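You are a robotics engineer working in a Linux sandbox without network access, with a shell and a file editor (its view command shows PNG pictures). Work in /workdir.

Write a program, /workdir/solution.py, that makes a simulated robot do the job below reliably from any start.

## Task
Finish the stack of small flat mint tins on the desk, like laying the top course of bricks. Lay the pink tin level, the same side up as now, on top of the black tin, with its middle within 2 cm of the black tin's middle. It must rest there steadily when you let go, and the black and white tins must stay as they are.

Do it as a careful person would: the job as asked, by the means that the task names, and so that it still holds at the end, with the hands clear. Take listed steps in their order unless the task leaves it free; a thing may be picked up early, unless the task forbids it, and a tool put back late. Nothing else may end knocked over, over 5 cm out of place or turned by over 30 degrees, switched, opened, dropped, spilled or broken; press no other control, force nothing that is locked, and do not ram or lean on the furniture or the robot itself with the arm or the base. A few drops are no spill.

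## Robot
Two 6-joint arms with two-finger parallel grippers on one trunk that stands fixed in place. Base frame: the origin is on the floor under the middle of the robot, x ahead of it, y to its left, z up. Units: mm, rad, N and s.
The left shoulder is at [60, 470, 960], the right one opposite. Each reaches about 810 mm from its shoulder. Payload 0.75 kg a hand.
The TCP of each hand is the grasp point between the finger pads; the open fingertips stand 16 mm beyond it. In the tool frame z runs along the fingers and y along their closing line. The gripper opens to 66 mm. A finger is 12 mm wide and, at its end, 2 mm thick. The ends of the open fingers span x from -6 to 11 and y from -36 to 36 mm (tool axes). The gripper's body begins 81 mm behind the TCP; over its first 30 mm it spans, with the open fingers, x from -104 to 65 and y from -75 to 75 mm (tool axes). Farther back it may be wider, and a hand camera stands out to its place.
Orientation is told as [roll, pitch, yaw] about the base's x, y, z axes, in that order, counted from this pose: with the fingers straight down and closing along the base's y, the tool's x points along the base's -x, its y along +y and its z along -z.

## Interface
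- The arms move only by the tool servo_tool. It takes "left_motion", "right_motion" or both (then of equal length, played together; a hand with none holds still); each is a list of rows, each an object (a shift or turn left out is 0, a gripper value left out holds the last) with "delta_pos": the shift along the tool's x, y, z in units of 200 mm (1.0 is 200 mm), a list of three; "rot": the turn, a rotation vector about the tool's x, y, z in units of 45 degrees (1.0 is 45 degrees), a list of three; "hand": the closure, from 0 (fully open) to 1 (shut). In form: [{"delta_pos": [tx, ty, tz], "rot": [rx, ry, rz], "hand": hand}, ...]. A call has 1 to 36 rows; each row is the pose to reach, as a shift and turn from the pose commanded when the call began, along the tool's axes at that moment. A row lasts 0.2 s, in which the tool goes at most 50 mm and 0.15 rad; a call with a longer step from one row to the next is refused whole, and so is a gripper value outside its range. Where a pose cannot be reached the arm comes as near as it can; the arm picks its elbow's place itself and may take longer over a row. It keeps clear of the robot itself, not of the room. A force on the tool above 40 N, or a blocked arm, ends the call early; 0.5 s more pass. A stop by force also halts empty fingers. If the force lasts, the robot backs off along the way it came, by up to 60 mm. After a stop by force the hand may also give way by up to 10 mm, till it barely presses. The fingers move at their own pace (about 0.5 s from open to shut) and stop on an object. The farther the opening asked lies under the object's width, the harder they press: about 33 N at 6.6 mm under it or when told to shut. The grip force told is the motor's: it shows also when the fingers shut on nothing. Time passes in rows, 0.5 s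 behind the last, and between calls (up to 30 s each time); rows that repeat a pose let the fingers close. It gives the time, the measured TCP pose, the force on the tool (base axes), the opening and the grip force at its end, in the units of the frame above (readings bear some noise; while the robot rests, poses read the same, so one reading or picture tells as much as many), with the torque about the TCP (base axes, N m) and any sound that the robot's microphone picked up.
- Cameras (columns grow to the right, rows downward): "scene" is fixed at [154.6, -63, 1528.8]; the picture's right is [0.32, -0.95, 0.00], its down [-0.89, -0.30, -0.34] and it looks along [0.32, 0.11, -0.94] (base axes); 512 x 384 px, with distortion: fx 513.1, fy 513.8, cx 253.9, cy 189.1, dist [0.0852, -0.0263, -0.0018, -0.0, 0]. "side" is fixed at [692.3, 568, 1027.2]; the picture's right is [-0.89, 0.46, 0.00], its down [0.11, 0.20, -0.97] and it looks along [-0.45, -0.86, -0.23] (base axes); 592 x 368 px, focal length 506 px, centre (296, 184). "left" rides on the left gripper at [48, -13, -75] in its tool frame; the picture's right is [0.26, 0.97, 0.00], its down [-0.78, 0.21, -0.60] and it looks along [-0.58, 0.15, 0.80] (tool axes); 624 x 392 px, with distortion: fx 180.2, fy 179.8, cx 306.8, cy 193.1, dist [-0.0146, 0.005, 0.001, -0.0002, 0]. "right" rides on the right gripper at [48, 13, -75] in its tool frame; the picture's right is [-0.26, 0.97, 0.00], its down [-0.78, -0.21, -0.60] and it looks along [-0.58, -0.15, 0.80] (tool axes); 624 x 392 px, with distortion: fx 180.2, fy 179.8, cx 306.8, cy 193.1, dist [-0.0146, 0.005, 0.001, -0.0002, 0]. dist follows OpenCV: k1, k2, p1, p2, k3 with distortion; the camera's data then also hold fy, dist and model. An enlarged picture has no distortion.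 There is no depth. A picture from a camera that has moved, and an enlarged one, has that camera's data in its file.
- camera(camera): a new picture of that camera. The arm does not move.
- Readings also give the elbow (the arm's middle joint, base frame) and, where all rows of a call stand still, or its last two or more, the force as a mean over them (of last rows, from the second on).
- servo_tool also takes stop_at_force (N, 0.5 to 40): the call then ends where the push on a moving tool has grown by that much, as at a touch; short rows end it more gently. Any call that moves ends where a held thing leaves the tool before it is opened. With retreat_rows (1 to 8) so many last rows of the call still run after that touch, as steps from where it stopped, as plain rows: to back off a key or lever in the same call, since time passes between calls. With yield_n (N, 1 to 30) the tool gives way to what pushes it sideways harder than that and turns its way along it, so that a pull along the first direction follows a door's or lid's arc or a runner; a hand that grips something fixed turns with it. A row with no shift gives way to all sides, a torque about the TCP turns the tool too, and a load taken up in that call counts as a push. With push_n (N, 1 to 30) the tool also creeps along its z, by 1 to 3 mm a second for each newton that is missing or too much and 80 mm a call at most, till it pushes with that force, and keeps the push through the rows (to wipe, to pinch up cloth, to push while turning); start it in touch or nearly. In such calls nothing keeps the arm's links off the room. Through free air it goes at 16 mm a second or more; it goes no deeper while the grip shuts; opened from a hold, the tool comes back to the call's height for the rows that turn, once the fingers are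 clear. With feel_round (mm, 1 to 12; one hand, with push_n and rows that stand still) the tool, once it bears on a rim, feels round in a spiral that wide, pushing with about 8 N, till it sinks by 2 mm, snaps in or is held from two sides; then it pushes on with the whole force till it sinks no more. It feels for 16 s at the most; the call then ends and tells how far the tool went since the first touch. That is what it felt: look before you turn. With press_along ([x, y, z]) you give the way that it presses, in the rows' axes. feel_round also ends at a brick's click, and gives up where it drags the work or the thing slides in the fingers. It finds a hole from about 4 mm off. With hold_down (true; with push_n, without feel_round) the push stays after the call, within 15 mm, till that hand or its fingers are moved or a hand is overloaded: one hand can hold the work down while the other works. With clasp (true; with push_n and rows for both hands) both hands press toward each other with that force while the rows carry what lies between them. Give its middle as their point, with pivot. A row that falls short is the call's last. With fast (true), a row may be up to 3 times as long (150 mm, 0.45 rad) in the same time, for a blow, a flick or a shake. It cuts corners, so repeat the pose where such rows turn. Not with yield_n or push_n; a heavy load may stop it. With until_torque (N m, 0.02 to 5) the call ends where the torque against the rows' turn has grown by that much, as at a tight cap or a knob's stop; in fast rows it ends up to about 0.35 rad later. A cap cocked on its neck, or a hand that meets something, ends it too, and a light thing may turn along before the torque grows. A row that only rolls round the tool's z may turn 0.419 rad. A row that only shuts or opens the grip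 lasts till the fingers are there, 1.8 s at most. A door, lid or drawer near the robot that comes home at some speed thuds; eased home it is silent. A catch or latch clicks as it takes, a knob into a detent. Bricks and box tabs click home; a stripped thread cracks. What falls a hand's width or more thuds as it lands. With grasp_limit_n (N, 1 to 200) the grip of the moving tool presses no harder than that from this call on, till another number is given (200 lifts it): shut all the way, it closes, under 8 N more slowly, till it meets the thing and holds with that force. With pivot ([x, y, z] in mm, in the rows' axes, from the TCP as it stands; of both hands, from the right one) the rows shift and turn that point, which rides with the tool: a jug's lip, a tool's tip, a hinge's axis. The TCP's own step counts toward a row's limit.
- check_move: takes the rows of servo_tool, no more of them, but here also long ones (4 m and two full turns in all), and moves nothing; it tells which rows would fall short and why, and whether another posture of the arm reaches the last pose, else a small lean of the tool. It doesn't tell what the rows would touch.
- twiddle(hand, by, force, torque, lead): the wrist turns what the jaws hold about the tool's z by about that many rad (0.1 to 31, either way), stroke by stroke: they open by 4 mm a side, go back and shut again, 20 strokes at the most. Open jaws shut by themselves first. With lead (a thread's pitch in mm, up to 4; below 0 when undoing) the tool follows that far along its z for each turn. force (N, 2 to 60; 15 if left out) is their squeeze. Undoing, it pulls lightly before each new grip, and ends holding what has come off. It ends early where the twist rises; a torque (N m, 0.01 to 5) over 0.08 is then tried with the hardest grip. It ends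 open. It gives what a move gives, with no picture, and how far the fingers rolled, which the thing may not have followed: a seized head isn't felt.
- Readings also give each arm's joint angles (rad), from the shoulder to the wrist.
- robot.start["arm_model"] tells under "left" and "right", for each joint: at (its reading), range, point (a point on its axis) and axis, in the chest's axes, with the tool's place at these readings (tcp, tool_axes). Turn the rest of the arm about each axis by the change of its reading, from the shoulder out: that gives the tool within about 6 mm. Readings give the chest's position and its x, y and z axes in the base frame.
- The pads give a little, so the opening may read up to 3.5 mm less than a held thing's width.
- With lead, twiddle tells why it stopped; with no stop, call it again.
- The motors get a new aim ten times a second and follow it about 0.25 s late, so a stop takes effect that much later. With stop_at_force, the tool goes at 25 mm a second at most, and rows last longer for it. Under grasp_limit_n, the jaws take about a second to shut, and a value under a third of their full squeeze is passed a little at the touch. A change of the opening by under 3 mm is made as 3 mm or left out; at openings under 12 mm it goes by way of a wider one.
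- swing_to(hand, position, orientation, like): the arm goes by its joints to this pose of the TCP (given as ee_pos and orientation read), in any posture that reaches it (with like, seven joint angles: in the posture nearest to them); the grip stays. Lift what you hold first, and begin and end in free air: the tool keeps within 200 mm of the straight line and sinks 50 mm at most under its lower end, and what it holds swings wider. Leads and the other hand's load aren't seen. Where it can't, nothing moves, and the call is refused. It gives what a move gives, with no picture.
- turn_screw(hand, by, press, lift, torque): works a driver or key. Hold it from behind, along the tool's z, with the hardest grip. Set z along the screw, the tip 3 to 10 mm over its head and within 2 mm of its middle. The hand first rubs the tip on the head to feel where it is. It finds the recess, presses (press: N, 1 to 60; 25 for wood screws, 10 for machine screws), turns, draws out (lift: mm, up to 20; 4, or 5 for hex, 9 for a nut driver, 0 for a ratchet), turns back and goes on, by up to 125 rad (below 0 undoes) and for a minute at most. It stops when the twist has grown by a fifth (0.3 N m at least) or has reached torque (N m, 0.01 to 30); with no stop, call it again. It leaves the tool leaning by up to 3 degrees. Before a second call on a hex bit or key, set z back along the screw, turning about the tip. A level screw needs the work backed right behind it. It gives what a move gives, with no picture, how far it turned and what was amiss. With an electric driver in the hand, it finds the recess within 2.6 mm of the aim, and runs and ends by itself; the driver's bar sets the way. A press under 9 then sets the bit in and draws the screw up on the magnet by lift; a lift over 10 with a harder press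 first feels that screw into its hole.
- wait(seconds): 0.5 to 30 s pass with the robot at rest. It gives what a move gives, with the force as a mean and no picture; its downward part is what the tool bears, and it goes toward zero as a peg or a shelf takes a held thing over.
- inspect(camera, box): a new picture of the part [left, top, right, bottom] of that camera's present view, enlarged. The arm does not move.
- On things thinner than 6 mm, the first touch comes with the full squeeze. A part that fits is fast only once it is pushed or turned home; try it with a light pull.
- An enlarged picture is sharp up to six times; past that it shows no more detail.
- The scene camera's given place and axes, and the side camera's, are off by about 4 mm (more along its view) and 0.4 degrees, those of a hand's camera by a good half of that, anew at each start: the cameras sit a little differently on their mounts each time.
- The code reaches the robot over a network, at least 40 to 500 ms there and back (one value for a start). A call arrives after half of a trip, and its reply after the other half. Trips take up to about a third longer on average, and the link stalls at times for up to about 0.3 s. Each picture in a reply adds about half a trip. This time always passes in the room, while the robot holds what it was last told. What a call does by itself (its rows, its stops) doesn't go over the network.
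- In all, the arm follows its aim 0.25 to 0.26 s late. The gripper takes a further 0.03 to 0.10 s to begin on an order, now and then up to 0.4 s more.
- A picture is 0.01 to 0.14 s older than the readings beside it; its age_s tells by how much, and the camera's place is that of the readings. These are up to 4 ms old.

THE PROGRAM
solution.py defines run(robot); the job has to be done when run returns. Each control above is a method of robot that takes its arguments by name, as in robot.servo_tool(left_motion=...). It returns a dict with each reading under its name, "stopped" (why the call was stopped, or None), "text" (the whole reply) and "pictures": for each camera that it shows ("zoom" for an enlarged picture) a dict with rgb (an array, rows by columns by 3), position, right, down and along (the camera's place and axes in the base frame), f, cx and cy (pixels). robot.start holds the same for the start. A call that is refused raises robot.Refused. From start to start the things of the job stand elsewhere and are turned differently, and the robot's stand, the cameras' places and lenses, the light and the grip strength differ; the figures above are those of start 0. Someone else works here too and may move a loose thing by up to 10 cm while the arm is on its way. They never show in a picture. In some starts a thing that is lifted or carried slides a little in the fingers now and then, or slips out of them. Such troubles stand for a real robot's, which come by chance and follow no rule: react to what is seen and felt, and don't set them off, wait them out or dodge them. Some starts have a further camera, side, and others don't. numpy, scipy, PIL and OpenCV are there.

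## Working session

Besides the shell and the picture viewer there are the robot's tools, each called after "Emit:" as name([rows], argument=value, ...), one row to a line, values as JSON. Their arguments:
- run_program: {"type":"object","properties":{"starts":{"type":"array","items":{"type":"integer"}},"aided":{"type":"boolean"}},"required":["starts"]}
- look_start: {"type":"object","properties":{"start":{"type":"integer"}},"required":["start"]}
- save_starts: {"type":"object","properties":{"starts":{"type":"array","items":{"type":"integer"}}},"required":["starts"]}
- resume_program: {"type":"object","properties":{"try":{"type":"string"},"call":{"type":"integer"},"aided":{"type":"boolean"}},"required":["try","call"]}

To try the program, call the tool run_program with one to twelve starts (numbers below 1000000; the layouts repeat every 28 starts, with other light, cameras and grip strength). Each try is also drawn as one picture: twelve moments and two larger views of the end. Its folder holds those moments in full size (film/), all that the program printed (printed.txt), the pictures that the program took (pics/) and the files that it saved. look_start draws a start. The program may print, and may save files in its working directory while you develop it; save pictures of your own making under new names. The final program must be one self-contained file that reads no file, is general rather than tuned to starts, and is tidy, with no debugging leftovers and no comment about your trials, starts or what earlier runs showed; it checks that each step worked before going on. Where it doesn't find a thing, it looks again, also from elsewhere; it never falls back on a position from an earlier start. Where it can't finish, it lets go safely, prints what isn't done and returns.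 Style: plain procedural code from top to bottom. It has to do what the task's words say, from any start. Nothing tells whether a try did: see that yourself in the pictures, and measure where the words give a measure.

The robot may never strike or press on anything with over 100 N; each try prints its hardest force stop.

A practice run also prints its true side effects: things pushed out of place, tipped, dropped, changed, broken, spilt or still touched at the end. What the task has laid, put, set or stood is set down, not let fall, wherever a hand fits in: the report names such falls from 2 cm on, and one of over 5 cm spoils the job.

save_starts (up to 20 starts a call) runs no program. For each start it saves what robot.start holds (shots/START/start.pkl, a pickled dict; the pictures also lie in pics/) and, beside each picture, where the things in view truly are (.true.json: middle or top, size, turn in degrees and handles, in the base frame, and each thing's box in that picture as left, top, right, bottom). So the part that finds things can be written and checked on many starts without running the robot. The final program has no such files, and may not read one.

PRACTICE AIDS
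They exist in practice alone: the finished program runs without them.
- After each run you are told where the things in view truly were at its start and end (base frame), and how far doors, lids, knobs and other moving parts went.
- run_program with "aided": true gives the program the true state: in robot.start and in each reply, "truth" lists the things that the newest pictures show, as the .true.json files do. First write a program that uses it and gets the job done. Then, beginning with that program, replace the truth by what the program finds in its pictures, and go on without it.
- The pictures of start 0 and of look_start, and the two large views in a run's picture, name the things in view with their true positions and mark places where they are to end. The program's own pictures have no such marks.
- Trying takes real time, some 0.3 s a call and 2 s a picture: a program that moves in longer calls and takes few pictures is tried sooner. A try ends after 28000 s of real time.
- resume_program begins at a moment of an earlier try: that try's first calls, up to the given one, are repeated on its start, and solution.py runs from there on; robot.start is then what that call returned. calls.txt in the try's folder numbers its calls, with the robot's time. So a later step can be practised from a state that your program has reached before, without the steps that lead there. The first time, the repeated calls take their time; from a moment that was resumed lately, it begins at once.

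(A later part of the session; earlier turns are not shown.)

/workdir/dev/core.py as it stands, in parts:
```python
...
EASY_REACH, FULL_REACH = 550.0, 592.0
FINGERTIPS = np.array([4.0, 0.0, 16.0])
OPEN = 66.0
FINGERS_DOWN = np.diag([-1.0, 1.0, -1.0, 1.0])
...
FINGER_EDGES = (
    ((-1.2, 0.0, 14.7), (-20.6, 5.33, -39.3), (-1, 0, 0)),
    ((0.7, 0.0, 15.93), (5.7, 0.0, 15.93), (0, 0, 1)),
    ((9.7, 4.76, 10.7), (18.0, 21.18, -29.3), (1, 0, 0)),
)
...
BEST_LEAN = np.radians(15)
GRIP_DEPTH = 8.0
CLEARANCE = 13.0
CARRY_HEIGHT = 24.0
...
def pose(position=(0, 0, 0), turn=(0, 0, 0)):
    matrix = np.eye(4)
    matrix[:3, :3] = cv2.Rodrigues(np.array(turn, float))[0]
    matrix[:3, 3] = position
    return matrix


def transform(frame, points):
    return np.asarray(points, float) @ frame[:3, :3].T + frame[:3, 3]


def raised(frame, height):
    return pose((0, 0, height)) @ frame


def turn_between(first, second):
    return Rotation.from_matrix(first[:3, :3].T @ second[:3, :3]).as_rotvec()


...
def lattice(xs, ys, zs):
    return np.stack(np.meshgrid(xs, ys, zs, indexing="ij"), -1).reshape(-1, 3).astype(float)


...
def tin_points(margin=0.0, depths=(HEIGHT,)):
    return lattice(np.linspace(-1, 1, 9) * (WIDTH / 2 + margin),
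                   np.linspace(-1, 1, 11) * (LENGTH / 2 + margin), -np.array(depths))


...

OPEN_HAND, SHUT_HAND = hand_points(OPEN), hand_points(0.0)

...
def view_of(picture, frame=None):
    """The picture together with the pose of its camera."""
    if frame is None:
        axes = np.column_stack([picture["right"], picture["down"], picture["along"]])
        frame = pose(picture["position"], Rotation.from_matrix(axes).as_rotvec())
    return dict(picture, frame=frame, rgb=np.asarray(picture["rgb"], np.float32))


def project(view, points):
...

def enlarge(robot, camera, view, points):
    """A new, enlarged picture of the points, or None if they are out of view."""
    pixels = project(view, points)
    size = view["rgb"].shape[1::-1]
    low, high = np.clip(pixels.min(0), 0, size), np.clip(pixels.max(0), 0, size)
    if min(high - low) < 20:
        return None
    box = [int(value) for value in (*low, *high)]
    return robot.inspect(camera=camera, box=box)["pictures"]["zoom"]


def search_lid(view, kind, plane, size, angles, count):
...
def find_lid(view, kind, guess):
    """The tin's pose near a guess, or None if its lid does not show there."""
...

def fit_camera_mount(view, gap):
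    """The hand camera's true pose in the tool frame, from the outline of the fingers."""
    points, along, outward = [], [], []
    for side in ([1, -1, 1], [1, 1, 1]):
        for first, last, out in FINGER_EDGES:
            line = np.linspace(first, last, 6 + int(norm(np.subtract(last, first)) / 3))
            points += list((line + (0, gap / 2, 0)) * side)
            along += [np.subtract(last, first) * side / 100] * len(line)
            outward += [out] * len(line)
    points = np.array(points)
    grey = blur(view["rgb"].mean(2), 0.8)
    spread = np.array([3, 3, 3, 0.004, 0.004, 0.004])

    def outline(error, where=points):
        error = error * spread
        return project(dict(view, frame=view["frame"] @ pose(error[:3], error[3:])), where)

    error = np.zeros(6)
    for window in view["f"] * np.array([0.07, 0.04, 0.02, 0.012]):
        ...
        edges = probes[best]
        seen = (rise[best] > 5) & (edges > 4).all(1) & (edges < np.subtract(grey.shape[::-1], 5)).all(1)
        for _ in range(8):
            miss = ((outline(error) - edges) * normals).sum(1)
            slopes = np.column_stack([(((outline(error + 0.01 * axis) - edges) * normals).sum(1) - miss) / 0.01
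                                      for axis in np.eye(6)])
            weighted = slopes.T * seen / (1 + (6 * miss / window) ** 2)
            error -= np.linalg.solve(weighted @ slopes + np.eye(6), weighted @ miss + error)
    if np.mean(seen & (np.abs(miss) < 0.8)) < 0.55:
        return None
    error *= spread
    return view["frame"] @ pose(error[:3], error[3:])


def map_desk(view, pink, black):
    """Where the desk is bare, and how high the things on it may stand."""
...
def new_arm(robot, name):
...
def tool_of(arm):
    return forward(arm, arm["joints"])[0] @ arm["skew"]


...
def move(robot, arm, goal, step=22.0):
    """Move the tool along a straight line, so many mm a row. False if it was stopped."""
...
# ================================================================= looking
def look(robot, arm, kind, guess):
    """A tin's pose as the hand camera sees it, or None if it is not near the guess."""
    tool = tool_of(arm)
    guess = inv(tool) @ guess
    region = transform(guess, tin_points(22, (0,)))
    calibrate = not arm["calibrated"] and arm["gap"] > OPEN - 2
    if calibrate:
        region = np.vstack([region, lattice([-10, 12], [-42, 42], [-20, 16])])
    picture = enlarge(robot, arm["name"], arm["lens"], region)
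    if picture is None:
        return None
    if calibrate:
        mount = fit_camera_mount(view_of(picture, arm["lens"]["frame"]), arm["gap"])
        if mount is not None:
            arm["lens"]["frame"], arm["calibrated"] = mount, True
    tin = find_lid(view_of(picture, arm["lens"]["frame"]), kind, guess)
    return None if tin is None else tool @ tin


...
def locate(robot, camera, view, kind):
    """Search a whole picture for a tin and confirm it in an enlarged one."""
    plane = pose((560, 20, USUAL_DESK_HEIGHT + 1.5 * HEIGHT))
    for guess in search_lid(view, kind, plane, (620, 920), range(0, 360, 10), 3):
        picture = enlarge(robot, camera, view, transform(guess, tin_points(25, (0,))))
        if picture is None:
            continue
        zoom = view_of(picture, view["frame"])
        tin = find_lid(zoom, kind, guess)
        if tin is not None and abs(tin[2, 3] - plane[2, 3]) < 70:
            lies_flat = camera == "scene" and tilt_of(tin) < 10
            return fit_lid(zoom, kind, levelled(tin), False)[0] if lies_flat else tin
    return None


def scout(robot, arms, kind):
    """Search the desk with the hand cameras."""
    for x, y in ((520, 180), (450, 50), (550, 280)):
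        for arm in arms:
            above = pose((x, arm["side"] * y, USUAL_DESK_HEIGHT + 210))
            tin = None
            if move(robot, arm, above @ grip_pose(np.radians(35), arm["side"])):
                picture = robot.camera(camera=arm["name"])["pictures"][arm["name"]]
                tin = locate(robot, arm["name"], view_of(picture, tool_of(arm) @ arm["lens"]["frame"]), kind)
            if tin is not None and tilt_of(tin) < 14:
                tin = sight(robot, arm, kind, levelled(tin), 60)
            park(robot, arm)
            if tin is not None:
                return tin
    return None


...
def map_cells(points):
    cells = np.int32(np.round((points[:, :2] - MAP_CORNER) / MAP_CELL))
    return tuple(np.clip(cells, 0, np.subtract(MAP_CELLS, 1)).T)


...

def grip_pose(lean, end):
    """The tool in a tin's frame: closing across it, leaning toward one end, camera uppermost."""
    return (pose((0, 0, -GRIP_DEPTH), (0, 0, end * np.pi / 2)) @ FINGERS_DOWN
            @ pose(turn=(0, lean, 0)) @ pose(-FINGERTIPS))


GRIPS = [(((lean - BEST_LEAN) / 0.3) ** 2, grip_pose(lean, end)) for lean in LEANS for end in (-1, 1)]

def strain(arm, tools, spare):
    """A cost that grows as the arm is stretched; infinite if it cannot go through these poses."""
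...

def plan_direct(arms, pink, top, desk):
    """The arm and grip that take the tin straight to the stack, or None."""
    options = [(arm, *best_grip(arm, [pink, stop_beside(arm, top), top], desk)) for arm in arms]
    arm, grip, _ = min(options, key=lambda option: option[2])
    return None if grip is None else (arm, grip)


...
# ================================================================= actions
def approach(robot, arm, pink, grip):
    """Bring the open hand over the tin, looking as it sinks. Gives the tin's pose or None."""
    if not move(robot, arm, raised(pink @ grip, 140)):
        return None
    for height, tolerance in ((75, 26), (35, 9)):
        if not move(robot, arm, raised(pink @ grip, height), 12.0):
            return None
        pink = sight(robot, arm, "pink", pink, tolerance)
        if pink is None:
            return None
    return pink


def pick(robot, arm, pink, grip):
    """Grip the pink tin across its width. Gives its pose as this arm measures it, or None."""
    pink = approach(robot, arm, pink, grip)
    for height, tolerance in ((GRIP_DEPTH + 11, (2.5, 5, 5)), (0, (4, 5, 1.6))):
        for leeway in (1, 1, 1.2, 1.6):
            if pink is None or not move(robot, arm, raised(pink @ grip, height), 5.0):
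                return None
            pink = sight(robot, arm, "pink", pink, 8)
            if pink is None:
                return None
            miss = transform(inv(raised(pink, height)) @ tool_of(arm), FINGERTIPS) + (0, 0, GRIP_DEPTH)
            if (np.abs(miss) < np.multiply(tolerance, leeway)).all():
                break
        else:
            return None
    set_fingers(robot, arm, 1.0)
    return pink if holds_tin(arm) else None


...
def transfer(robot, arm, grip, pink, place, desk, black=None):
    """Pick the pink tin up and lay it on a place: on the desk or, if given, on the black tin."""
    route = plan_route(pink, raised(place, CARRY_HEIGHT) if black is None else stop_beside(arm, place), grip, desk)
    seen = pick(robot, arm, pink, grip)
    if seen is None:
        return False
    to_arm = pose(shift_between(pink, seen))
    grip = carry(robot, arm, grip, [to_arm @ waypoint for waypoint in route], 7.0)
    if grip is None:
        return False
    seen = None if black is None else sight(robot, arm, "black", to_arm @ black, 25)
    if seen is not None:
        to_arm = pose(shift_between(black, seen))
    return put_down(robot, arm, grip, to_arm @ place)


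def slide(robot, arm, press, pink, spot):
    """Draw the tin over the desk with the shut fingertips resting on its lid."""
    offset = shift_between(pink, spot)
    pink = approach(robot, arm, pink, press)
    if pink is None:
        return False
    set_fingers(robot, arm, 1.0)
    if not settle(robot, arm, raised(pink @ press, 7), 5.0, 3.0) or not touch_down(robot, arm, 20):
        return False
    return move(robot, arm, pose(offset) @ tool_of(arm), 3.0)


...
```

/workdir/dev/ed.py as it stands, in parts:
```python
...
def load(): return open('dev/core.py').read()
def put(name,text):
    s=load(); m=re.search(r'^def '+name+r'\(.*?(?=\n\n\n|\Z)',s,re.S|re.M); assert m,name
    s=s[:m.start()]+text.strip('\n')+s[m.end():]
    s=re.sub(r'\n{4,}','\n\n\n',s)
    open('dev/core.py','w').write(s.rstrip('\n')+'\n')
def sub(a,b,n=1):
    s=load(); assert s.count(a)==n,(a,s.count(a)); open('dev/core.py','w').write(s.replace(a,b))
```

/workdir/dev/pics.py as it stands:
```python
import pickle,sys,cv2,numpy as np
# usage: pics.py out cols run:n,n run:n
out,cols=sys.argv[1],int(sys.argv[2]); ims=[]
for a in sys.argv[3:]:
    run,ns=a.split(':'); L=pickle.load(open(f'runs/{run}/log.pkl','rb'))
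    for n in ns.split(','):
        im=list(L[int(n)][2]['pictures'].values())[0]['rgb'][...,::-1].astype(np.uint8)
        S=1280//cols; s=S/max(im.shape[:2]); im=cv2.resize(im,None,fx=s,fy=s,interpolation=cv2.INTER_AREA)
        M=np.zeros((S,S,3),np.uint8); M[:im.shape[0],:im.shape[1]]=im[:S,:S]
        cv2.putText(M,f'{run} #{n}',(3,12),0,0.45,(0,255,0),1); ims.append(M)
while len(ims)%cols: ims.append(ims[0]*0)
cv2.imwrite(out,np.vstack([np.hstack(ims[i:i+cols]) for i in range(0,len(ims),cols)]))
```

```bash
cd /workdir && ls runs | tail -30; cat dev/wrap.py; cat tr.sh; cat dev/brief.py; sh tr.sh runs/009_start7 260 | tail -32
```

```text
003_start0
004_start13
004_start18
004_start2
004_start3
004_start4
004_start5
004_start7
004_start9
005_start0
006_start1
006_start11
006_start2
006_start3
006_start5
006_start8
007_start12
007_start16
007_start23
007_start29
007_start5
007_start57
009_start10
009_start14
009_start15
009_start17
009_start20
009_start22
009_start6
009_start7


# ---- dev wrapper
import pickle as _pk, traceback as _tb, time as _time
np.set_printoptions(precision=1, suppress=True, linewidth=220)
_T = []; _L = []; _S = {'depth': 0, 'n': 0, 'clock': 0}
def _fmt(v):
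    if isinstance(v, np.ndarray) and v.shape == (4, 4):
        R = v[:3, :3]
        if R[2, 2] < 0: R = R @ FINGERS_DOWN[:3, :3]
        return f"<{v[:3,3]} {np.degrees(Rotation.from_matrix(R).as_euler('xyz'))}>"
    if isinstance(v, dict): return v.get('name', '{}')
    if isinstance(v, (tuple, list)): return '(' + ', '.join(_fmt(x) for x in v) + ')'
    if isinstance(v, _Spy): return ''
    if isinstance(v, float): return f'{v:.2f}'
    return str(v)[:80]
def _log(*a): _T.append('  ' * _S['depth'] + ' '.join(str(x) for x in a))
def _trace(name):
    f = globals()[name]
    def g(*a, **k):
        _log(name, *[_fmt(x) for x in a]); i = len(_T); _S['depth'] += 1; t = _time.process_time()
        try: r = f(*a, **k)
        finally: _S['depth'] -= 1
        extra = f' [{_time.process_time()-t:.1f}s]' if name.startswith('plan') else ''
        if name == 'sight' and r is not None: extra = f" skew {np.degrees(turn_between(np.eye(4), a[1]['skew']))} tips {transform(inv(r) @ tool_of(a[1]), FINGERTIPS)}"
        if name == 'check_hold' and r is not None: extra = f" tips {transform(r, FINGERTIPS)} tin {_fmt(tool_of(a[1]) @ inv(r))}"
        if len(_T) == i: _T[-1] += ' -> ' + _fmt(r) + extra
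        else: _log('=' + name, _fmt(r) + extra)
        return r
    globals()[name] = g
class _Spy:
    def __init__(s, r): s.r = r; s.start = r.start; s.Refused = r.Refused; _L.append(('start', {}, r.start))
    def __getattr__(s, name):
        def call(**k):
            _S['n'] += 1
            try: r = getattr(s.r, name)(**k)
            except s.r.Refused as e:
                _log('#REFUSED', name, e); raise
            _L.append((name, k, r))
            if 'left_ee_pos' in r:
                for h in ('left', 'right'):
                    if h + '_motion' in k or k.get('hand') == h:
                        _log(f"#{_S['n']} t{r['clock']} {h[0]} rows {len(k.get(h+'_motion', []))} at {r[h+'_ee_pos']} {np.degrees(r[h+'_orientation'])} F {r[h+'_force']} gap {r[h+'_finger_gap']}/{r[h+'_grasp_force']}", r['stopped'] or '', [l for l in r['text'].splitlines() if 'sound' in l.lower()] or '')
            else:
                tr = [(t['centre'], t['yaw']) for t in r.get('truth', []) if t['name'] == 'mint tin']
                _log(f"#{_S['n']} {name} {k}", tr[:2] or '')
            return r
        return call
for _n in '''survey locate plan_direct plan_relay plan_slide plan_route plan_push approach pick check_hold carry let_go put_down transfer slide sight look touch_down settle move park set_fingers fit_camera_mount fit_lid inspect_stack scout rescue'''.split():
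    if _n in globals(): _trace(_n)
_run = run
def run(robot):
    try: _run(_Spy(robot))
    except Exception:
        _log(_tb.format_exc()); print(_tb.format_exc()[-600:])
    finally:
        open('trace.txt', 'w').write('\n'.join(_T) + '\n')
        _pk.dump(_L, open('log.pkl', 'wb'))
grep -vE "^ *(=?move|=?look|fit_lid.*, (0.9|1.0)[0-9]\)$|=?park|=?set_fingers|sight |check_hold |=settle True|=?locate|=carry <|=approach <|approach )" $1/trace.txt | sed -E 's/ +/ /3g; s/\[ /[/g; s/\{.camera.: .([a-z]+).[^}]*\}/\1/' | cut -c1-${2:-170}
import sys,re
for run in sys.argv[1:]:
    o=[]
    for l in open(run+'/trace.txt'):
        l=l.strip()
        m=re.match(r'plan_(direct|relay|slide).*-> \((l|r)\w+, <\[.*?\] \[(.*?)\]',l)
        if m: o.append('| '+m[1]+'-'+m[2]+m[3].split()[1])
        if re.match(r'=(sight|check_hold|pick|carry|scout) None|=(settle|touch_down|put_down|move|slide) False',l): o.append(l[1:].split()[0]+'!')
        if re.match(r'check_hold.*-> None',l): o.append('lost!')
        if l.startswith('fit_camera') and l.endswith('None'): o.append('cal!')
        if l.startswith('scout'): o.append('scout')
        if 'REFUSED' in l or 'Traceback' in l: o.append(l[:60])
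        m=re.match(r'(#\d+) t.*gap \S+ +(\S.*)',l)
        if m: o.append(m[1]+' '+m[2][-60:])
        m=re.match(r'=check_hold <\[.*?\] \[(.*?)\]> tips \[(.*?)\]',l)
        if l.startswith('=pick'): last=None
        if m:
            v=[float(x) for x in (m[1]+' '+m[2]).split()]
            if last and max(abs(a-b) for a,b in zip(v,last))>3: o.append('slid'+str([round(a-b) for a,b in zip(v,last)]).replace(' ',''))
            last=v
    print(run[5:],*o)
        #70 t118.1 r rows 7 at [532.6, -104.5, 780.3] [0.4 36.1 -85.6] F [-22.6, -11.0, 5.4] gap 48.9/33.3 
      #71 t120.3 r rows 8 at [531.2, -104.8, 773.8] [0.6 36.2 -85.2] F [-2.9, -2.0, 5.1] gap 48.9/32.9 
    touch_down  right 22
      #72 t121.8 r rows 5 at [531.4, -105.3, 772.5] [0.6 36.1 -85.3] F [3.2, 1.2, 4.4] gap 48.9/32.6 
      #73 t123.4 r rows 5 at [531.6, -105.1, 772.0] [0.8 36.3 -85.4] F [-1.7, -1.5, 7.3] gap 48.9/32.8 
      #74 t125.0 r rows 5 at [532.0, -104.8, 771.9] [0.9 36.4 -85.5] F [6.4, 2.4, 6.8] gap 48.9/33.6 
      #75 t126.6 r rows 5 at [531.7, -105.1, 770.8] [0.8 36.4 -85.6] F [-17.1, -8.4, 9.9] gap 48.9/33.3 
    =touch_down True
        #76 inspect right [([530.0, -91.0, 760.0], -180.0), ([530.0, -90.0, 746.0], 180.0)]
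    =check_hold <[-0.5 13.9 2.5] [-1.7 32.7 89.2]> tips [-0.1 1.9 -8.8] tin <[531.1 -91. 769. ] [-2.3 -0.4 -179.7]>
    let_go  right
      #77 t128.2 r rows 4 at [531.4, -105.3, 771.0] [0.5 36.4 -85.7] F [-0.1, 1.1, 0.1] gap 48.9/32.8 
        #78 t129.7 r rows 4 at [530.8, -105.9, 770.8] [0.3 36.3 -85.6] F [-8.3, -3.1, 1.6] gap 65.9/0.0 
        #79 t132.5 r rows 11 at [529.4, -107.5, 791.6] [-0.9 35.6 -86.6] F [2.6, 0.7, -9.1] gap 65.9/0.0 
    =let_go None
  =put_down True
=transfer True
survey  (left, right) <[534. -83.2 756.2] [0. 0. -179.6]>
      #80 t135.7 r rows 12 at [529.7, -107.7, 883.9] [-0.2 35.9 -86. ] F [0.2, 1.6, -8.3] gap 65.9/0.1 
      #81 t140.9 r rows 23 at [298.0, -398.4, 1005.5] [1. 0.1 4. ] F [12.9, 5.8, 1.6] gap 65.9/0.1 
  #82 camera scene [([533.0, -91.0, 760.0], -180.0), ([536.0, -90.0, 746.0], 180.0)]
    #83 inspect scene [([533.0, -91.0, 760.0], -180.0), ([536.0, -90.0, 746.0], 180.0)]
    #84 inspect scene [([533.0, -91.0, 760.0], -180.0), ([536.0, -90.0, 746.0], 180.0)]
    fit_lid {} black <[808. 2.3 751. ] [0. 0. 94.]> True -> (<[808.9 2.1 754.5] [-8.3 5.5 92.8]>, 0.00)
    fit_lid {} black <[806. 2. 751.] [0. 0. 100.]> True -> (<[793.1 0.2 788.3] [-16.9 14.7 89.6]>, 0.00)
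    #85 inspect scene [([533.0, -91.0, 760.0], -180.0), ([536.0, -90.0, 746.0], 180.0)]
    fit_lid {} black <[676. -11.7 751. ] [0. 0. -86.]> True -> (<[688.2 -7.9 679.2] [-3.1 3. -84.7]>, 0.00)
    fit_lid {} black <[674. -12. 751.] [0. 0. -80.]> True -> (<[688.3 -7.9 678.9] [-3.2 2.6 -84.8]>, 0.00)
    #86 inspect scene [([533.0, -91.0, 760.0], -180.0), ([536.0, -90.0, 746.0], 180.0)]
    fit_lid {} black <[807.8 1.9 751. ] [0. 0. 94.]> True -> (<[804.6 1.7 765.2] [-6.2 3.6 93.7]>, 0.00)
    fit_lid {} black <[774. -2. 751.] [0. 0. 100.]> True -> (<[857.8 15.4 504.1] [-9.4 -34.4 97. ]>, 0.00)
=survey (<[537.1 -84.5 770.2] [0. 0. -179.3]>, <[534. -83.2 756.2] [0. 0. -179.6]>, {})
```

```bash
cd /workdir && python dev/pics.py v/a.png 2 009_start7:76,83 && ls runs/009_start7 runs/009_start7/film && sh tr.sh runs/009_start7 260 | tail -52 | head -22
```

```text
runs/009_start7:
calls.txt
film
film.png
log.pkl
pics
printed.txt
solution.py
trace.txt

runs/009_start7/film:
00_0s.png
01_8s.png
02_28s.png
03_35s.png
04_47s.png
05_62s.png
06_83s.png
07_90s.png
08_103s.png
09_116s.png
10_141s.png
11_143s.png
  carry  right <[0. 12.5 2.8] [0. 35. 90.]> (<[456.9 4.2 764.8] [0. 0. 179.3]>, <[521.8 -10.7 781.8] [0. 0. -179.6]>) 7.00
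    settle  right <[456.7 -8.3 767.6] [0. 35. -90.7]> 12.00 7.00
        #61 t106.5 r rows 7 at [454.3, -10.0, 762.6] [1.2 36.9 -86.5] F [0.6, 0.2, -10.6] gap 48.9/32.8 
        #62 inspect right [([452.0, 4.0, 752.0], 179.0), ([530.0, -90.0, 746.0], 180.0)]
    =check_hold <[-0.5 14.1 2.4] [-1.3 34.7 89.5]> tips [-0.2 1.7 -8.4] tin <[453.5 4.8 759.9] [0.3 0.6 179.3]>
    settle  right <[522.3 -24.8 784.3] [-1.3 34.7 -90.1]> 12.00 7.00
        #63 t109.5 r rows 11 at [522.2, -24.5, 787.7] [0.7 37.6 -85.9] F [-26.5, -16.4, 4.4] gap 48.9/32.9 
        #64 inspect right [([520.0, -10.0, 777.0], 180.0), ([530.0, -90.0, 746.0], 180.0)]
    =check_hold <[-0.5 14.1 2.4] [-1.8 34.6 89.2]> tips [-0.1 1.8 -8.5] tin <[522.4 -10.4 786.2] [-0.5 0.5 -179.9]>
      #65 inspect right [([520.0, -10.0, 777.0], 180.0), ([530.0, -90.0, 746.0], 180.0)]
  =sight <[532.3 -90.9 756.8] [0. 0. -179.6]> skew [-0.1 -1.4 4.2] tips [9.3 -79.1 21. ]
  put_down  right <[-0.5 14.1 2.4] [-1.8 34.6 89.2]> <[532.3 -90.9 770.8] [0. 0. -179.6]>
    carry  right <[-0.5 14.1 2.4] [-1.8 34.6 89.2]> (<[532.3 -90.9 783.8] [0. 0. -179.6]>) 4.00
      settle  right <[532.8 -105. 786.2] [-1.8 34.6 -90.4]> 12.00 4.00
          #66 t112.5 r rows 11 at [530.6, -105.2, 780.8] [0.2 36. -85.2] F [6.2, 3.6, -8.8] gap 48.9/33.6 
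          #67 t114.1 r rows 5 at [532.5, -104.5, 784.1] [0.5 35.9 -85.9] F [14.3, 7.4, -8.5] gap 48.9/32.9 
          #68 inspect right [([530.0, -90.0, 773.0], -180.0), ([530.0, -90.0, 746.0], 180.0)]
      =check_hold <[-0.5 14.1 2.3] [-2.3 34.7 88.9]> tips [-0.1 1.8 -8.6] tin <[532.2 -90.5 782.3] [0.3 -0. -179.9]>
    settle  right <[532.8 -105. 780.1] [-2.3 34.7 -90.7]> 3.00 3.00
        #69 t116.1 r rows 6 at [535.1, -103.6, 785.6] [1.6 36.3 -85. ] F [-18.1, -8.7, 5.2] gap 48.9/32.7 
        #70 t118.1 r rows 7 at [532.6, -104.5, 780.3] [0.4 36.1 -85.6] F [-22.6, -11.0, 5.4] gap 48.9/33.3 
      #71 t120.3 r rows 8 at [531.2, -104.8, 773.8] [0.6 36.2 -85.2] F [-2.9, -2.0, 5.1] gap 48.9/32.9 
```

View /workdir/v/a.png

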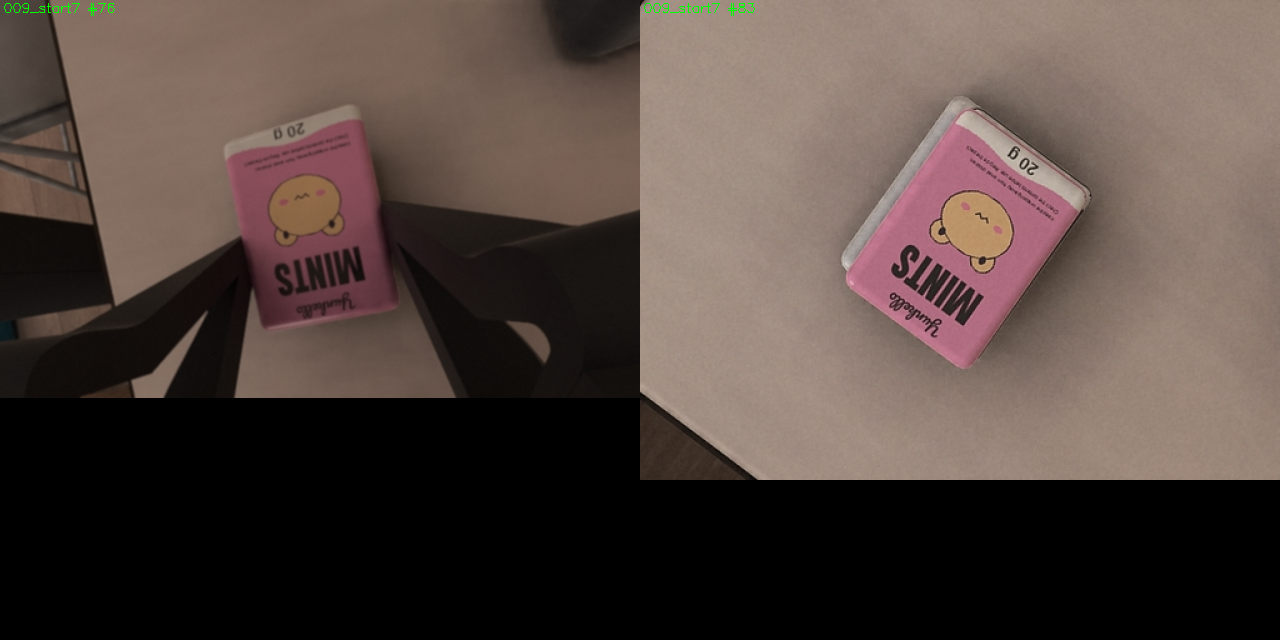

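```bash
cd /workdir && cat dev/replay.py; cat dev/ed.py; cat dev/pics.py; cat mk.sh; ls -la fits.pkl; nproc
```

```text
import pickle,os,sys,glob,numpy as np
class Replay:
    class Refused(Exception): pass
    def __init__(s,L): s.L=L; s.n=0; s.start=L[0][2]
    def __getattr__(s,name):
        def call(**k):
            s.n+=1; assert s.L[s.n][0]==name,(s.n,name); return s.L[s.n][2]
        return call
def harvest(run):
    out=run+'/fits.pkl'
    if not os.path.exists(out):
        L=pickle.load(open(run+'/log.pkl','rb')); src=open(run+'/solution.py').read()
        G={'print':lambda *a:None}; exec(src.replace("open('trace.txt', 'w')","open('/dev/null','w')").replace("_pk.dump(_L, open('log.pkl', 'wb'))","pass"),G); R=Replay(L); rec=[]
        for name in ('find_lid','fit_camera_mount','map_desk'):
            def mk(name,f):
                def g(view,*a):
                    r=f(view,*a); n=R.n
                    if name=='map_desk': n=max(i for i in range(n+1) if L[i][0]=='camera' and L[i][1]['camera']=='scene')
                    rec.append((name,n,view['frame'].copy(),a,None if name=='map_desk' else r)); return r
                return g
            G[name]=mk(name,G[name])
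        G['run'](R)
        pickle.dump([(name,n,list(L[n][2]['pictures'].values())[0],fr,a,r,L[n][2].get('truth')) for name,n,fr,a,r in rec],open(out,'wb'))
    return pickle.load(open(out,'rb'))
if __name__=='__main__':
    from multiprocessing import Pool
    def h(r): return len(harvest(r))
    print(Pool(2).map(h,sys.argv[1:]))
import re
def load(): return open('dev/core.py').read()
def put(name,text):
    s=load(); m=re.search(r'^def '+name+r'\(.*?(?=\n\n\n|\Z)',s,re.S|re.M); assert m,name
    s=s[:m.start()]+text.strip('\n')+s[m.end():]
    s=re.sub(r'\n{4,}','\n\n\n',s)
    open('dev/core.py','w').write(s.rstrip('\n')+'\n')
def sub(a,b,n=1):
    s=load(); assert s.count(a)==n,(a,s.count(a)); open('dev/core.py','w').write(s.replace(a,b))
import pickle,sys,cv2,numpy as np
# usage: pics.py out cols run:n,n run:n
out,cols=sys.argv[1],int(sys.argv[2]); ims=[]
for a in sys.argv[3:]:
    run,ns=a.split(':'); L=pickle.load(open(f'runs/{run}/log.pkl','rb'))
    for n in ns.split(','):
        im=list(L[int(n)][2]['pictures'].values())[0]['rgb'][...,::-1].astype(np.uint8)
        S=1280//cols; s=S/max(im.shape[:2]); im=cv2.resize(im,None,fx=s,fy=s,interpolation=cv2.INTER_AREA)
        M=np.zeros((S,S,3),np.uint8); M[:im.shape[0],:im.shape[1]]=im[:S,:S]
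        cv2.putText(M,f'{run} #{n}',(3,12),0,0.45,(0,255,0),1); ims.append(M)
while len(ims)%cols: ims.append(ims[0]*0)
cv2.imwrite(out,np.vstack([np.hstack(ims[i:i+cols]) for i in range(0,len(ims),cols)]))
cat dev/core.py dev/wrap.py $1 > solution.py && python -c "import solution"
2ls: cannot access 'fits.pkl': No such file or directory
```

```bash
cd /workdir && time python dev/replay.py runs/005_* runs/006_* runs/007_* runs/009_* && cat > dev/k1.py <<'E'
import sys,glob,pickle,numpy as np,cv2
sys.path.insert(0,'dev'); import core as C
np.set_printoptions(precision=1,suppress=True,linewidth=200)
ims=[]
for run in sorted(glob.glob('runs/*/fits.pkl')):
    for name,n,pic,fr,a,r,tr in pickle.load(open(run,'rb')):
        if name=='fit_camera_mount':
            m=C.fit_camera_mount(C.view_of(pic,fr),*a)
            d=None if m is None else np.linalg.inv(fr)@m
            print(run[5:-9],n,pic['rgb'].shape,round(pic['f']), None if m is None else (m[:3,3]-fr[:3,3], np.degrees(C.turn_between(fr,m)).round(2)))
            if m is None: ims.append(f"{run[5:-9]}:{n}")
print(' '.join(ims))
E
python dev/k1.py
```

```text
[20, 21, 34, 15, 30, 44, 25, 31, 32, 18, 23, 37, 68, 20, 26, 34, 31, 41, 24, 22, 37]
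005_start0 8 (388, 624, 3) 456 (array([0. , 0.6, 0.4]), array([-0.1, -0. , -0.1]))
006_start1 8 (388, 624, 3) 391 (array([ 4.7,  3.6, -7.3]), array([ 0.1,  0.2, -0.7]))
006_start11 8 (388, 624, 3) 462 (array([ 1.3,  0.9, -2.6]), array([ 0.1,  0. , -0.1]))
006_start11 51 (388, 624, 3) 425 None
006_start11 53 (388, 624, 3) 354 (array([0.5, 0.1, 0.1]), array([-0. , -0.1, -0. ]))
006_start2 8 (388, 624, 3) 478 (array([ 1.2, -2.2,  0.5]), array([ 0.1, -0.1,  0.1]))
006_start3 8 (388, 624, 3) 378 (array([-1.1,  2.6,  1.4]), array([ 0.1,  0.1, -0.1]))
006_start3 41 (388, 624, 3) 378 None
006_start3 43 (388, 624, 3) 327 (array([ 1.4,  1.5, -0. ]), array([ 0.1,  0.1, -0. ]))
006_start5 8 (388, 624, 3) 444 (array([ 1.3, -1.8,  0.1]), array([ 0.1, -0. , -0.2]))
006_start5 57 (388, 624, 3) 397 None
006_start5 59 (388, 624, 3) 364 None
006_start5 61 (388, 624, 3) 307 (array([ 1.3,  0.1, -0.6]), array([0.1, 0. , 0.1]))
006_start8 8 (388, 624, 3) 450 (array([ 1.9, -2.4,  0.7]), array([-0., -0., -0.]))
006_start8 28 (388, 624, 3) 414 None
006_start8 30 (388, 624, 3) 352 (array([ 0.4,  0.9, -2.3]), array([-0.1,  0.1,  0.1]))
007_start12 8 (388, 624, 3) 471 (array([-0.4, -0.1,  1.4]), array([0.2, 0.1, 0. ]))
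007_start12 40 (388, 624, 3) 397 (array([ 2.2,  2.1, -2.1]), array([-0.1,  0. ,  0. ]))
007_start16 8 (388, 624, 3) 389 (array([ 1.7,  0.6, -2.4]), array([0. , 0.1, 0.1]))
007_start16 40 (388, 624, 3) 430 (array([ 1.5, -1.2,  2.1]), array([-0.1, -0.1, -0.1]))
007_start23 8 (388, 624, 3) 471 (array([4.2, 1.1, 0. ]), array([ 0.1, -0.1,  0.1]))
007_start29 8 (388, 624, 3) 417 (array([-0.2,  0.5, -5.2]), array([-0.1,  0.1, -0.1]))
007_start5 8 (388, 624, 3) 395 (array([ 1.3, -1.8,  0.1]), array([ 0.1,  0. , -0.2]))
007_start5 60 (388, 624, 3) 471 None
007_start5 62 (388, 624, 3) 372 (array([ 1.4,  0. , -0.8]), array([0.1, 0.1, 0.1]))
007_start57 8 (388, 624, 3) 412 None
007_start57 10 (388, 624, 3) 358 (array([-1.8, -0.7,  0.7]), array([0.1, 0.1, 0. ]))
009_start10 8 (388, 624, 3) 425 None
009_start10 10 (388, 624, 3) 352 (array([-1.7,  1.1,  0.1]), array([ 0. , -0. ,  0.1]))
009_start14 8 (388, 624, 3) 447 (array([-1.7, -1. ,  1.3]), array([ 0.1, -0. ,  0.5]))
009_start15 8 (388, 624, 3) 417 (array([ 1.2,  0.1, -1.5]), array([ 0.1, -0.1, -0. ]))
009_start15 40 (388, 624, 3) 481 None
009_start15 42 (388, 624, 3) 362 None
009_start15 44 (388, 624, 3) 324 None
009_start15 46 (388, 624, 3) 263 (array([-2.2,  0.3,  0.9]), array([0. , 0.1, 0.1]))
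009_start17 8 (388, 624, 3) 415 (array([-0.3, -0.5, -3. ]), array([ 0.1,  0.1, -0. ]))
009_start17 43 (388, 624, 3) 484 None
009_start17 45 (388, 624, 3) 368 (array([ 1.8, -0.1, -2.8]), array([-0.1, -0. ,  0. ]))
009_start20 8 (388, 624, 3) 370 (array([-1.6, -1.2, -0.5]), array([-0. ,  0. ,  0.4]))
009_start20 62 (388, 624, 3) 427 None
009_start20 64 (388, 624, 3) 360 (array([ 1.3, -2.2, -1.1]), array([-0.1, -0. , -0. ]))
009_start22 8 (388, 624, 3) 478 None
009_start22 10 (388, 624, 3) 368 (array([-0.6,  1.1, -0.7]), array([ 0.1,  0.1, -0.1]))
009_start6 8 (388, 624, 3) 491 None
009_start6 10 (388, 624, 3) 372 None
009_start6 12 (388, 624, 3) 317 None
009_start6 14 (388, 624, 3) 267 (array([-1.2, -1.1,  2.3]), array([-0. ,  0. ,  0.1]))
009_start7 8 (388, 624, 3) 405 (array([-1.5,  1.4, -0.4]), array([-0.1,  0.1,  0.1]))
009_start7 50 (388, 624, 3) 488 None
009_start7 52 (388, 624, 3) 362 (array([0.4, 1.1, 1. ]), array([-0.2,  0.1, -0.1]))
006_start11:51 006_start3:41 006_start5:57 006_start5:59 006_start8:28 007_start5:60 007_start57:8 009_start10:8 009_start15:40 009_start15:42 009_start15:44 009_start17:43 009_start20:62 009_start22:8 009_start6:8 009_start6:10 009_start6:12 009_start7:50
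real	0m36.815s
user	1m9.302s
sys	0m0.964s
```

```bash
cd /workdir && cat > dev/k2.py <<'E'
import sys,glob,pickle,numpy as np,cv2
sys.path.insert(0,'dev'); import core as C
np.set_printoptions(precision=1,suppress=True,linewidth=200)
ims=[]
for arg in sys.argv[1:]:
    run,N=arg.split(':')
    for name,n,pic,fr,a,r,tr in pickle.load(open(f'runs/{run}/fits.pkl','rb')):
        if name=='fit_camera_mount' and n==int(N):
            m=C.fit_camera_mount(C.view_of(pic,fr),*a)
            im=np.ascontiguousarray((255*(pic['rgb'][...,::-1]/255.)**0.55).astype(np.uint8))
            for F,col in ((fr,(0,0,255)),(m,(0,255,0))):
                if F is None: continue
                for side in ([1,-1,1],[1,1,1]):
                    for p,q,_ in C.FINGER_EDGES:
                        px=C.project(C.view_of(pic,F),(np.linspace(p,q,12)+(0,a[0]/2,0))*side)
                        for x,y in px: cv2.circle(im,(int(round(x)),int(round(y))),1,col,-1)
            ims.append(im)
while len(ims)%2: ims.append(ims[0]*0)
cv2.imwrite('v/a.png',np.vstack([np.hstack(ims[i:i+2]) for i in range(0,len(ims),2)]))
E
python dev/k2.py 006_start1:8 007_start29:8 007_start23:8 009_start6:10 009_start22:8 009_start15:42
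```

```text
(no output)
```

View /workdir/v/a.png

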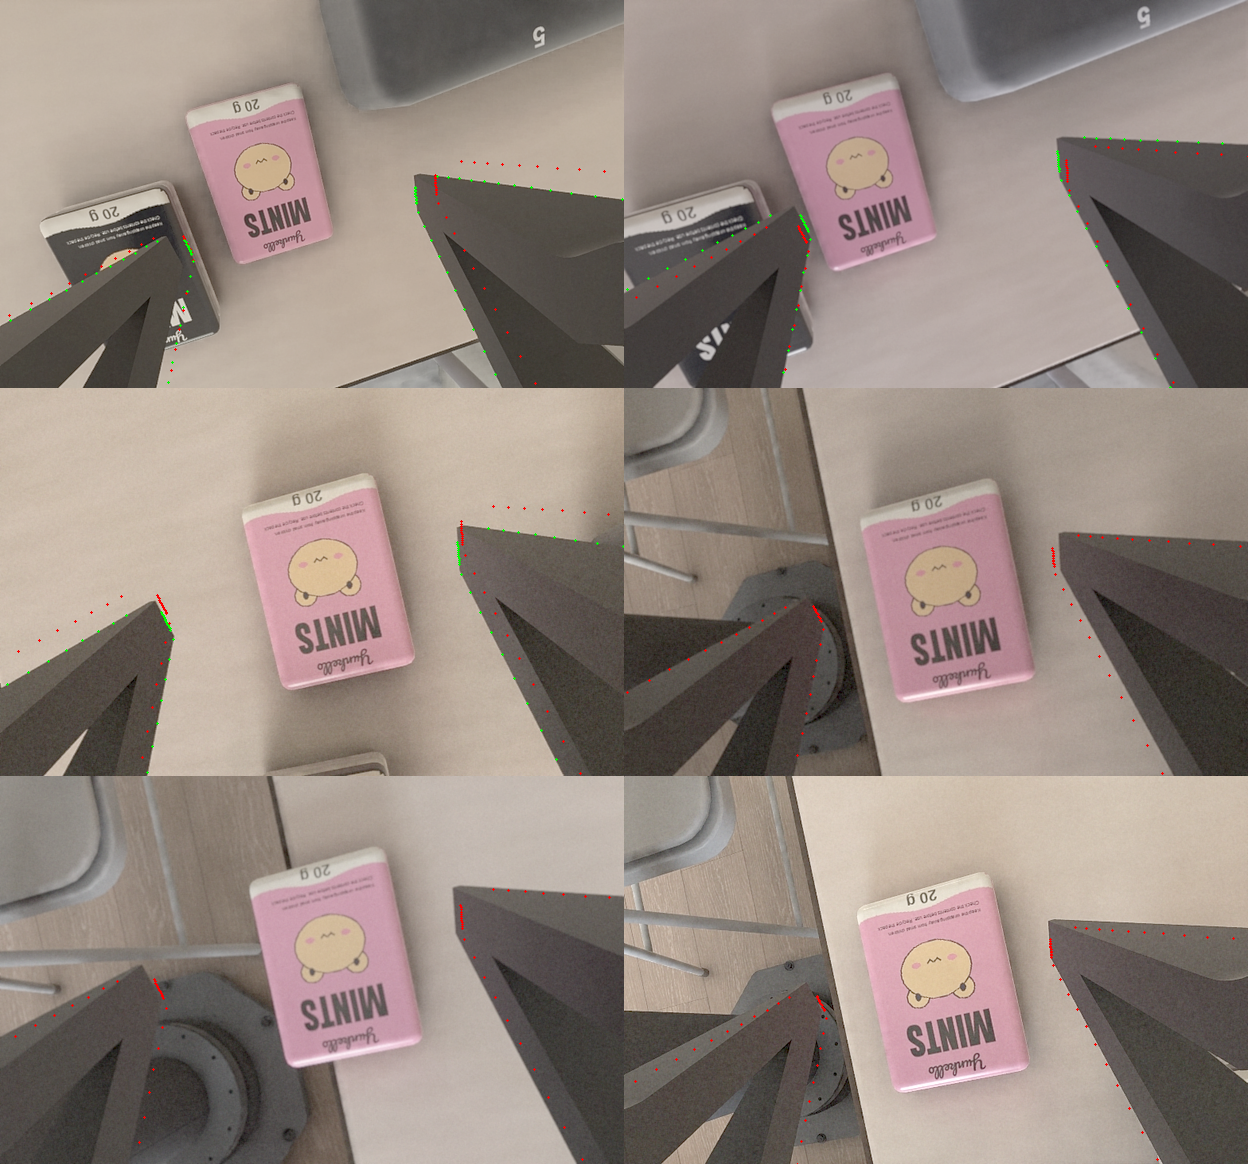

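```bash
cd /workdir && cp dev/core.py dev/core_v2.py && cat > dev/e1.py <<'E'
exec(open('dev/ed.py').read())
sub('''FINGERTIPS = np.array([4.0, 0.0, 16.0])
''','''FINGERTIPS, TIP_WIDTH = np.array([2.5, 0.0, 16.0]), 17.0
''')
sub('''GRIP_DEPTH = 8.0
''','''LOOKING_LEAN = np.radians(35)
GRIP_DEPTH = 10.0  # of the fingers' lowest corners, which must stay clear of what bears the tin
''')
put('grip_pose','''
def grip_pose(lean, end):
    """The tool in a tin's frame: closing across it, leaning toward one end, camera uppermost."""
    depth = GRIP_DEPTH - TIP_WIDTH / 2 * abs(np.sin(lean))
    return (pose((0, 0, -depth), (0, 0, end * np.pi / 2)) @ FINGERS_DOWN
            @ pose(turn=(0, lean, 0)) @ pose(-FINGERTIPS))
''')
sub('''            miss = transform(inv(raised(pink, height)) @ tool_of(arm), FINGERTIPS) + (0, 0, GRIP_DEPTH)
''','''            miss = transform(inv(raised(pink, height)) @ tool_of(arm), FINGERTIPS) - transform(grip, FINGERTIPS)
''')
sub('''def fit_camera_mount(view, gap):
    """The hand camera's true pose in the tool frame, from the outline of the fingers."""
    points, along, outward = [], [], []
    for side in ([1, -1, 1], [1, 1, 1]):
        for first, last, out in FINGER_EDGES:
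            line = np.linspace(first, last, 6 + int(norm(np.subtract(last, first)) / 3))
            points += list((line + (0, gap / 2, 0)) * side)
            along += [np.subtract(last, first) * side / 100] * len(line)
            outward += [out] * len(line)
    points = np.array(points)
''','''def fit_camera_mount(view, gap):
    """The hand camera's true pose in the tool frame, from the outline of the fingers, or None."""
    points, along, outward = finger_outline(gap)
''')
sub('''OPEN_HAND, SHUT_HAND =''','''def finger_outline(gap):
    """Points on the fingers' outline, with the directions along it and out of it."""
    rows = []
    for side, (first, last, outward) in product(([1, -1, 1], [1, 1, 1]), np.array(FINGER_EDGES)):
        for point in np.linspace(first, last, 6 + int(norm(last - first) / 3)):
            rows.append([(point + (0, gap / 2, 0)) * side, (last - first) * side / 100, outward])
    return np.swapaxes(rows, 0, 1)


OPEN_HAND, SHUT_HAND =''')
sub('''    if np.mean(seen & (np.abs(miss) < 0.8)) < 0.55:''','''    if np.mean(seen & (np.abs(miss) < 0.8)) < 0.85:''')
put('look','''
def look(robot, arm, kind, guess):
    """A tin's pose as the hand camera sees it, or None if it is not near the guess."""
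    tool = tool_of(arm)
    guess = inv(tool) @ guess
    zoom = enlarge(robot, arm["name"], arm["lens"], transform(guess, tin_points(22, (0,))))
    tin = None if zoom is None else find_lid(zoom, kind, guess)
    return None if tin is None else tool @ tin
''')
put('enlarge','''
def enlarge(robot, camera, view, points):
    """A new, enlarged view of the points, or None if they are out of the picture."""
    pixels = project(view, points)
    size = view["rgb"].shape[1::-1]
    low, high = np.clip(pixels.min(0), 0, size), np.clip(pixels.max(0), 0, size)
    if min(high - low) < 20:
        return None
    reply = robot.inspect(camera=camera, box=[int(value) for value in (*low, *high)])
    return view_of(reply["pictures"]["zoom"], view["frame"])
''')
sub('''        picture = enlarge(robot, camera, view, transform(guess, tin_points(25, (0,))))
        if picture is None:
            continue
        zoom = view_of(picture, view["frame"])
        tin = find_lid(zoom, kind, guess)
''','''        zoom = enlarge(robot, camera, view, transform(guess, tin_points(25, (0,))))
        tin = None if zoom is None else find_lid(zoom, kind, guess)
''')
sub('''def plan_direct(arms''','''def plan_backdrops(arm, desk):
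    """Poses of the hand, those first from which its camera sees the fingers against bare desk."""
    tool = pose((0, 0, desk["level"] + 90)) @ grip_pose(LOOKING_LEAN, arm["side"])
    eye = (tool @ arm["lens"]["frame"])[:3, 3]
    rays = transform(tool, finger_outline(OPEN)[0]) - eye
    ground = eye + rays * (desk["level"] - eye[2]) / rays[:, 2:]
    room = cv2.distanceTransform(desk["bare"] & (desk["heights"][4] == 0), cv2.DIST_L2, 3).clip(0, 30)
    spots = sorted(lattice(range(400, 620, 20), range(-240, 241, 20), [0]),
                   key=lambda spot: -room[map_cells(ground + spot)].mean())
    return [pose(spot) @ tool for spot in spots if strain(arm, [pose(spot) @ tool], 0) == 0]


def plan_direct(arms''')
sub('''def approach(robot, arm, pink, grip):
    """Bring the open hand over the tin, looking as it sinks. Gives the tin's pose or None."""
''','''def calibrate(robot, arm, desk):
    """Find out, once, where the hand's camera really sits. Failing that, its given place serves."""
    for tool in plan_backdrops(arm, desk)[:12:4]:
        if arm["calibrated"] or not move(robot, arm, tool):
            return
        zoom = enlarge(robot, arm["name"], arm["lens"], lattice([-28, 24], [-42, 42], [-30, 16]))
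        mount = fit_camera_mount(zoom, arm["gap"])
        if mount is not None:
            arm["lens"]["frame"], arm["calibrated"] = mount, True


def approach(robot, arm, pink, grip, desk):
    """Bring the open hand over the tin, looking as it sinks. Gives the tin's pose or None."""
    calibrate(robot, arm, desk)
''')
sub('def pick(robot, arm, pink, grip):','def pick(robot, arm, pink, grip, desk):')
sub('pink = approach(robot, arm, pink, grip)','pink = approach(robot, arm, pink, grip, desk)')
sub('seen = pick(robot, arm, pink, grip)','seen = pick(robot, arm, pink, grip, desk)')
sub('def slide(robot, arm, press, pink, spot):','def slide(robot, arm, press, pink, spot, desk):')
sub('pink = approach(robot, arm, pink, press)','pink = approach(robot, arm, pink, press, desk)')
sub('        slide(robot, arm, press, pink, spot)','        slide(robot, arm, press, pink, spot, desk)')
sub('grip_pose(np.radians(35), arm["side"])','grip_pose(LOOKING_LEAN, arm["side"])')
E
python dev/e1.py && cat > dev/k3.py <<'E'
import sys,glob,pickle,numpy as np,cv2
sys.path.insert(0,'dev'); import core as C
np.set_printoptions(precision=1,suppress=True,linewidth=200)
class R: pass
for run in ['006_start1','009_start6','009_start22','007_start12','006_start5']:
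    L=pickle.load(open(f'runs/{run}/log.pkl','rb')); r=R(); r.start=L[0][2]
    arms=[C.new_arm(r,h) for h in ('left','right')]
    for name,n,pic,fr,a,_,tr in pickle.load(open(f'runs/{run}/fits.pkl','rb')):
        if name=='map_desk':
            d=C.map_desk(C.view_of(pic,fr),*a)
            for arm in arms:
                P=C.plan_backdrops(arm,d); print(run,arm['name'],len(P),[p[:3,3].round() for p in P[:12:4]], P[0][:3,2])
            break
for arm in arms:
    px=C.project(arm['lens'],C.finger_outline(66)[0]); print(px.min(0),px.max(0))
    px=C.project(arm['lens'],C.lattice([-28, 24], [-42, 42], [-30, 16])); print(px.min(0),px.max(0))
E
python dev/k3.py
```

```text
Traceback (most recent call last):
  File "/workdir/dev/k3.py", line 10, in <module>
    d=C.map_desk(C.view_of(pic,fr),*a)
TypeError: map_desk() missing 1 required positional argument: 'black'
```

```bash
cd /workdir && sed -i "s/\['006_start1','009_start6','009_start22','007_start12','006_start5'\]/['007_start29','009_start6','009_start22','009_start7','009_start17']/; s/d=C.map_desk(C.view_of(pic,fr),\*a)/d=C.map_desk(C.view_of(pic,fr),*(a if len(a)==2 else a[0]))/" dev/k3.py && python dev/k3.py
```

```text
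007_start29 left 117 [array([460.,  71., 817.]), array([440.,  91., 817.]), array([440., 111., 817.])] [-0.  -0.6 -0.8]
007_start29 right 117 [array([440.,  29., 817.]), array([480., -11., 817.]), array([ 500., -111.,  817.])] [-0.   0.6 -0.8]
009_start6 left 117 [array([500.,  71., 823.]), array([500., 111., 823.]), array([500., 151., 823.])] [-0.  -0.6 -0.8]
009_start6 right 117 [array([ 540., -111.,  823.]), array([ 560., -131.,  823.]), array([500., -31., 823.])] [-0.   0.6 -0.8]
009_start22 left 117 [array([520.,  71., 824.]), array([500.,  91., 824.]), array([540.,  91., 824.])] [-0.  -0.6 -0.8]
009_start22 right 117 [array([ 540., -111.,  824.]), array([520., -91., 824.]), array([500., -31., 824.])] [-0.   0.6 -0.8]
009_start7 left 117 [array([540.,  91., 825.]), array([540., 131., 825.]), array([540., 171., 825.])] [-0.  -0.6 -0.8]
009_start7 right 117 [array([ 540., -111.,  825.]), array([ 540., -131.,  825.]), array([420.,  29., 825.])] [-0.   0.6 -0.8]
009_start17 left 117 [array([540.,  91., 816.]), array([540., 111., 816.]), array([500.,  91., 816.])] [-0.  -0.6 -0.8]
009_start17 right 117 [array([ 540., -111.,  816.]), array([ 540., -151.,  816.]), array([ 560., -151.,  816.])] [-0.   0.6 -0.8]
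[123.6 139.7] [467.5 296.7]
[167.8 103.6] [452.3 284.1]
[148.5 138.3] [487.5 293. ]
[163.9 102.6] [444.2 281.1]
```

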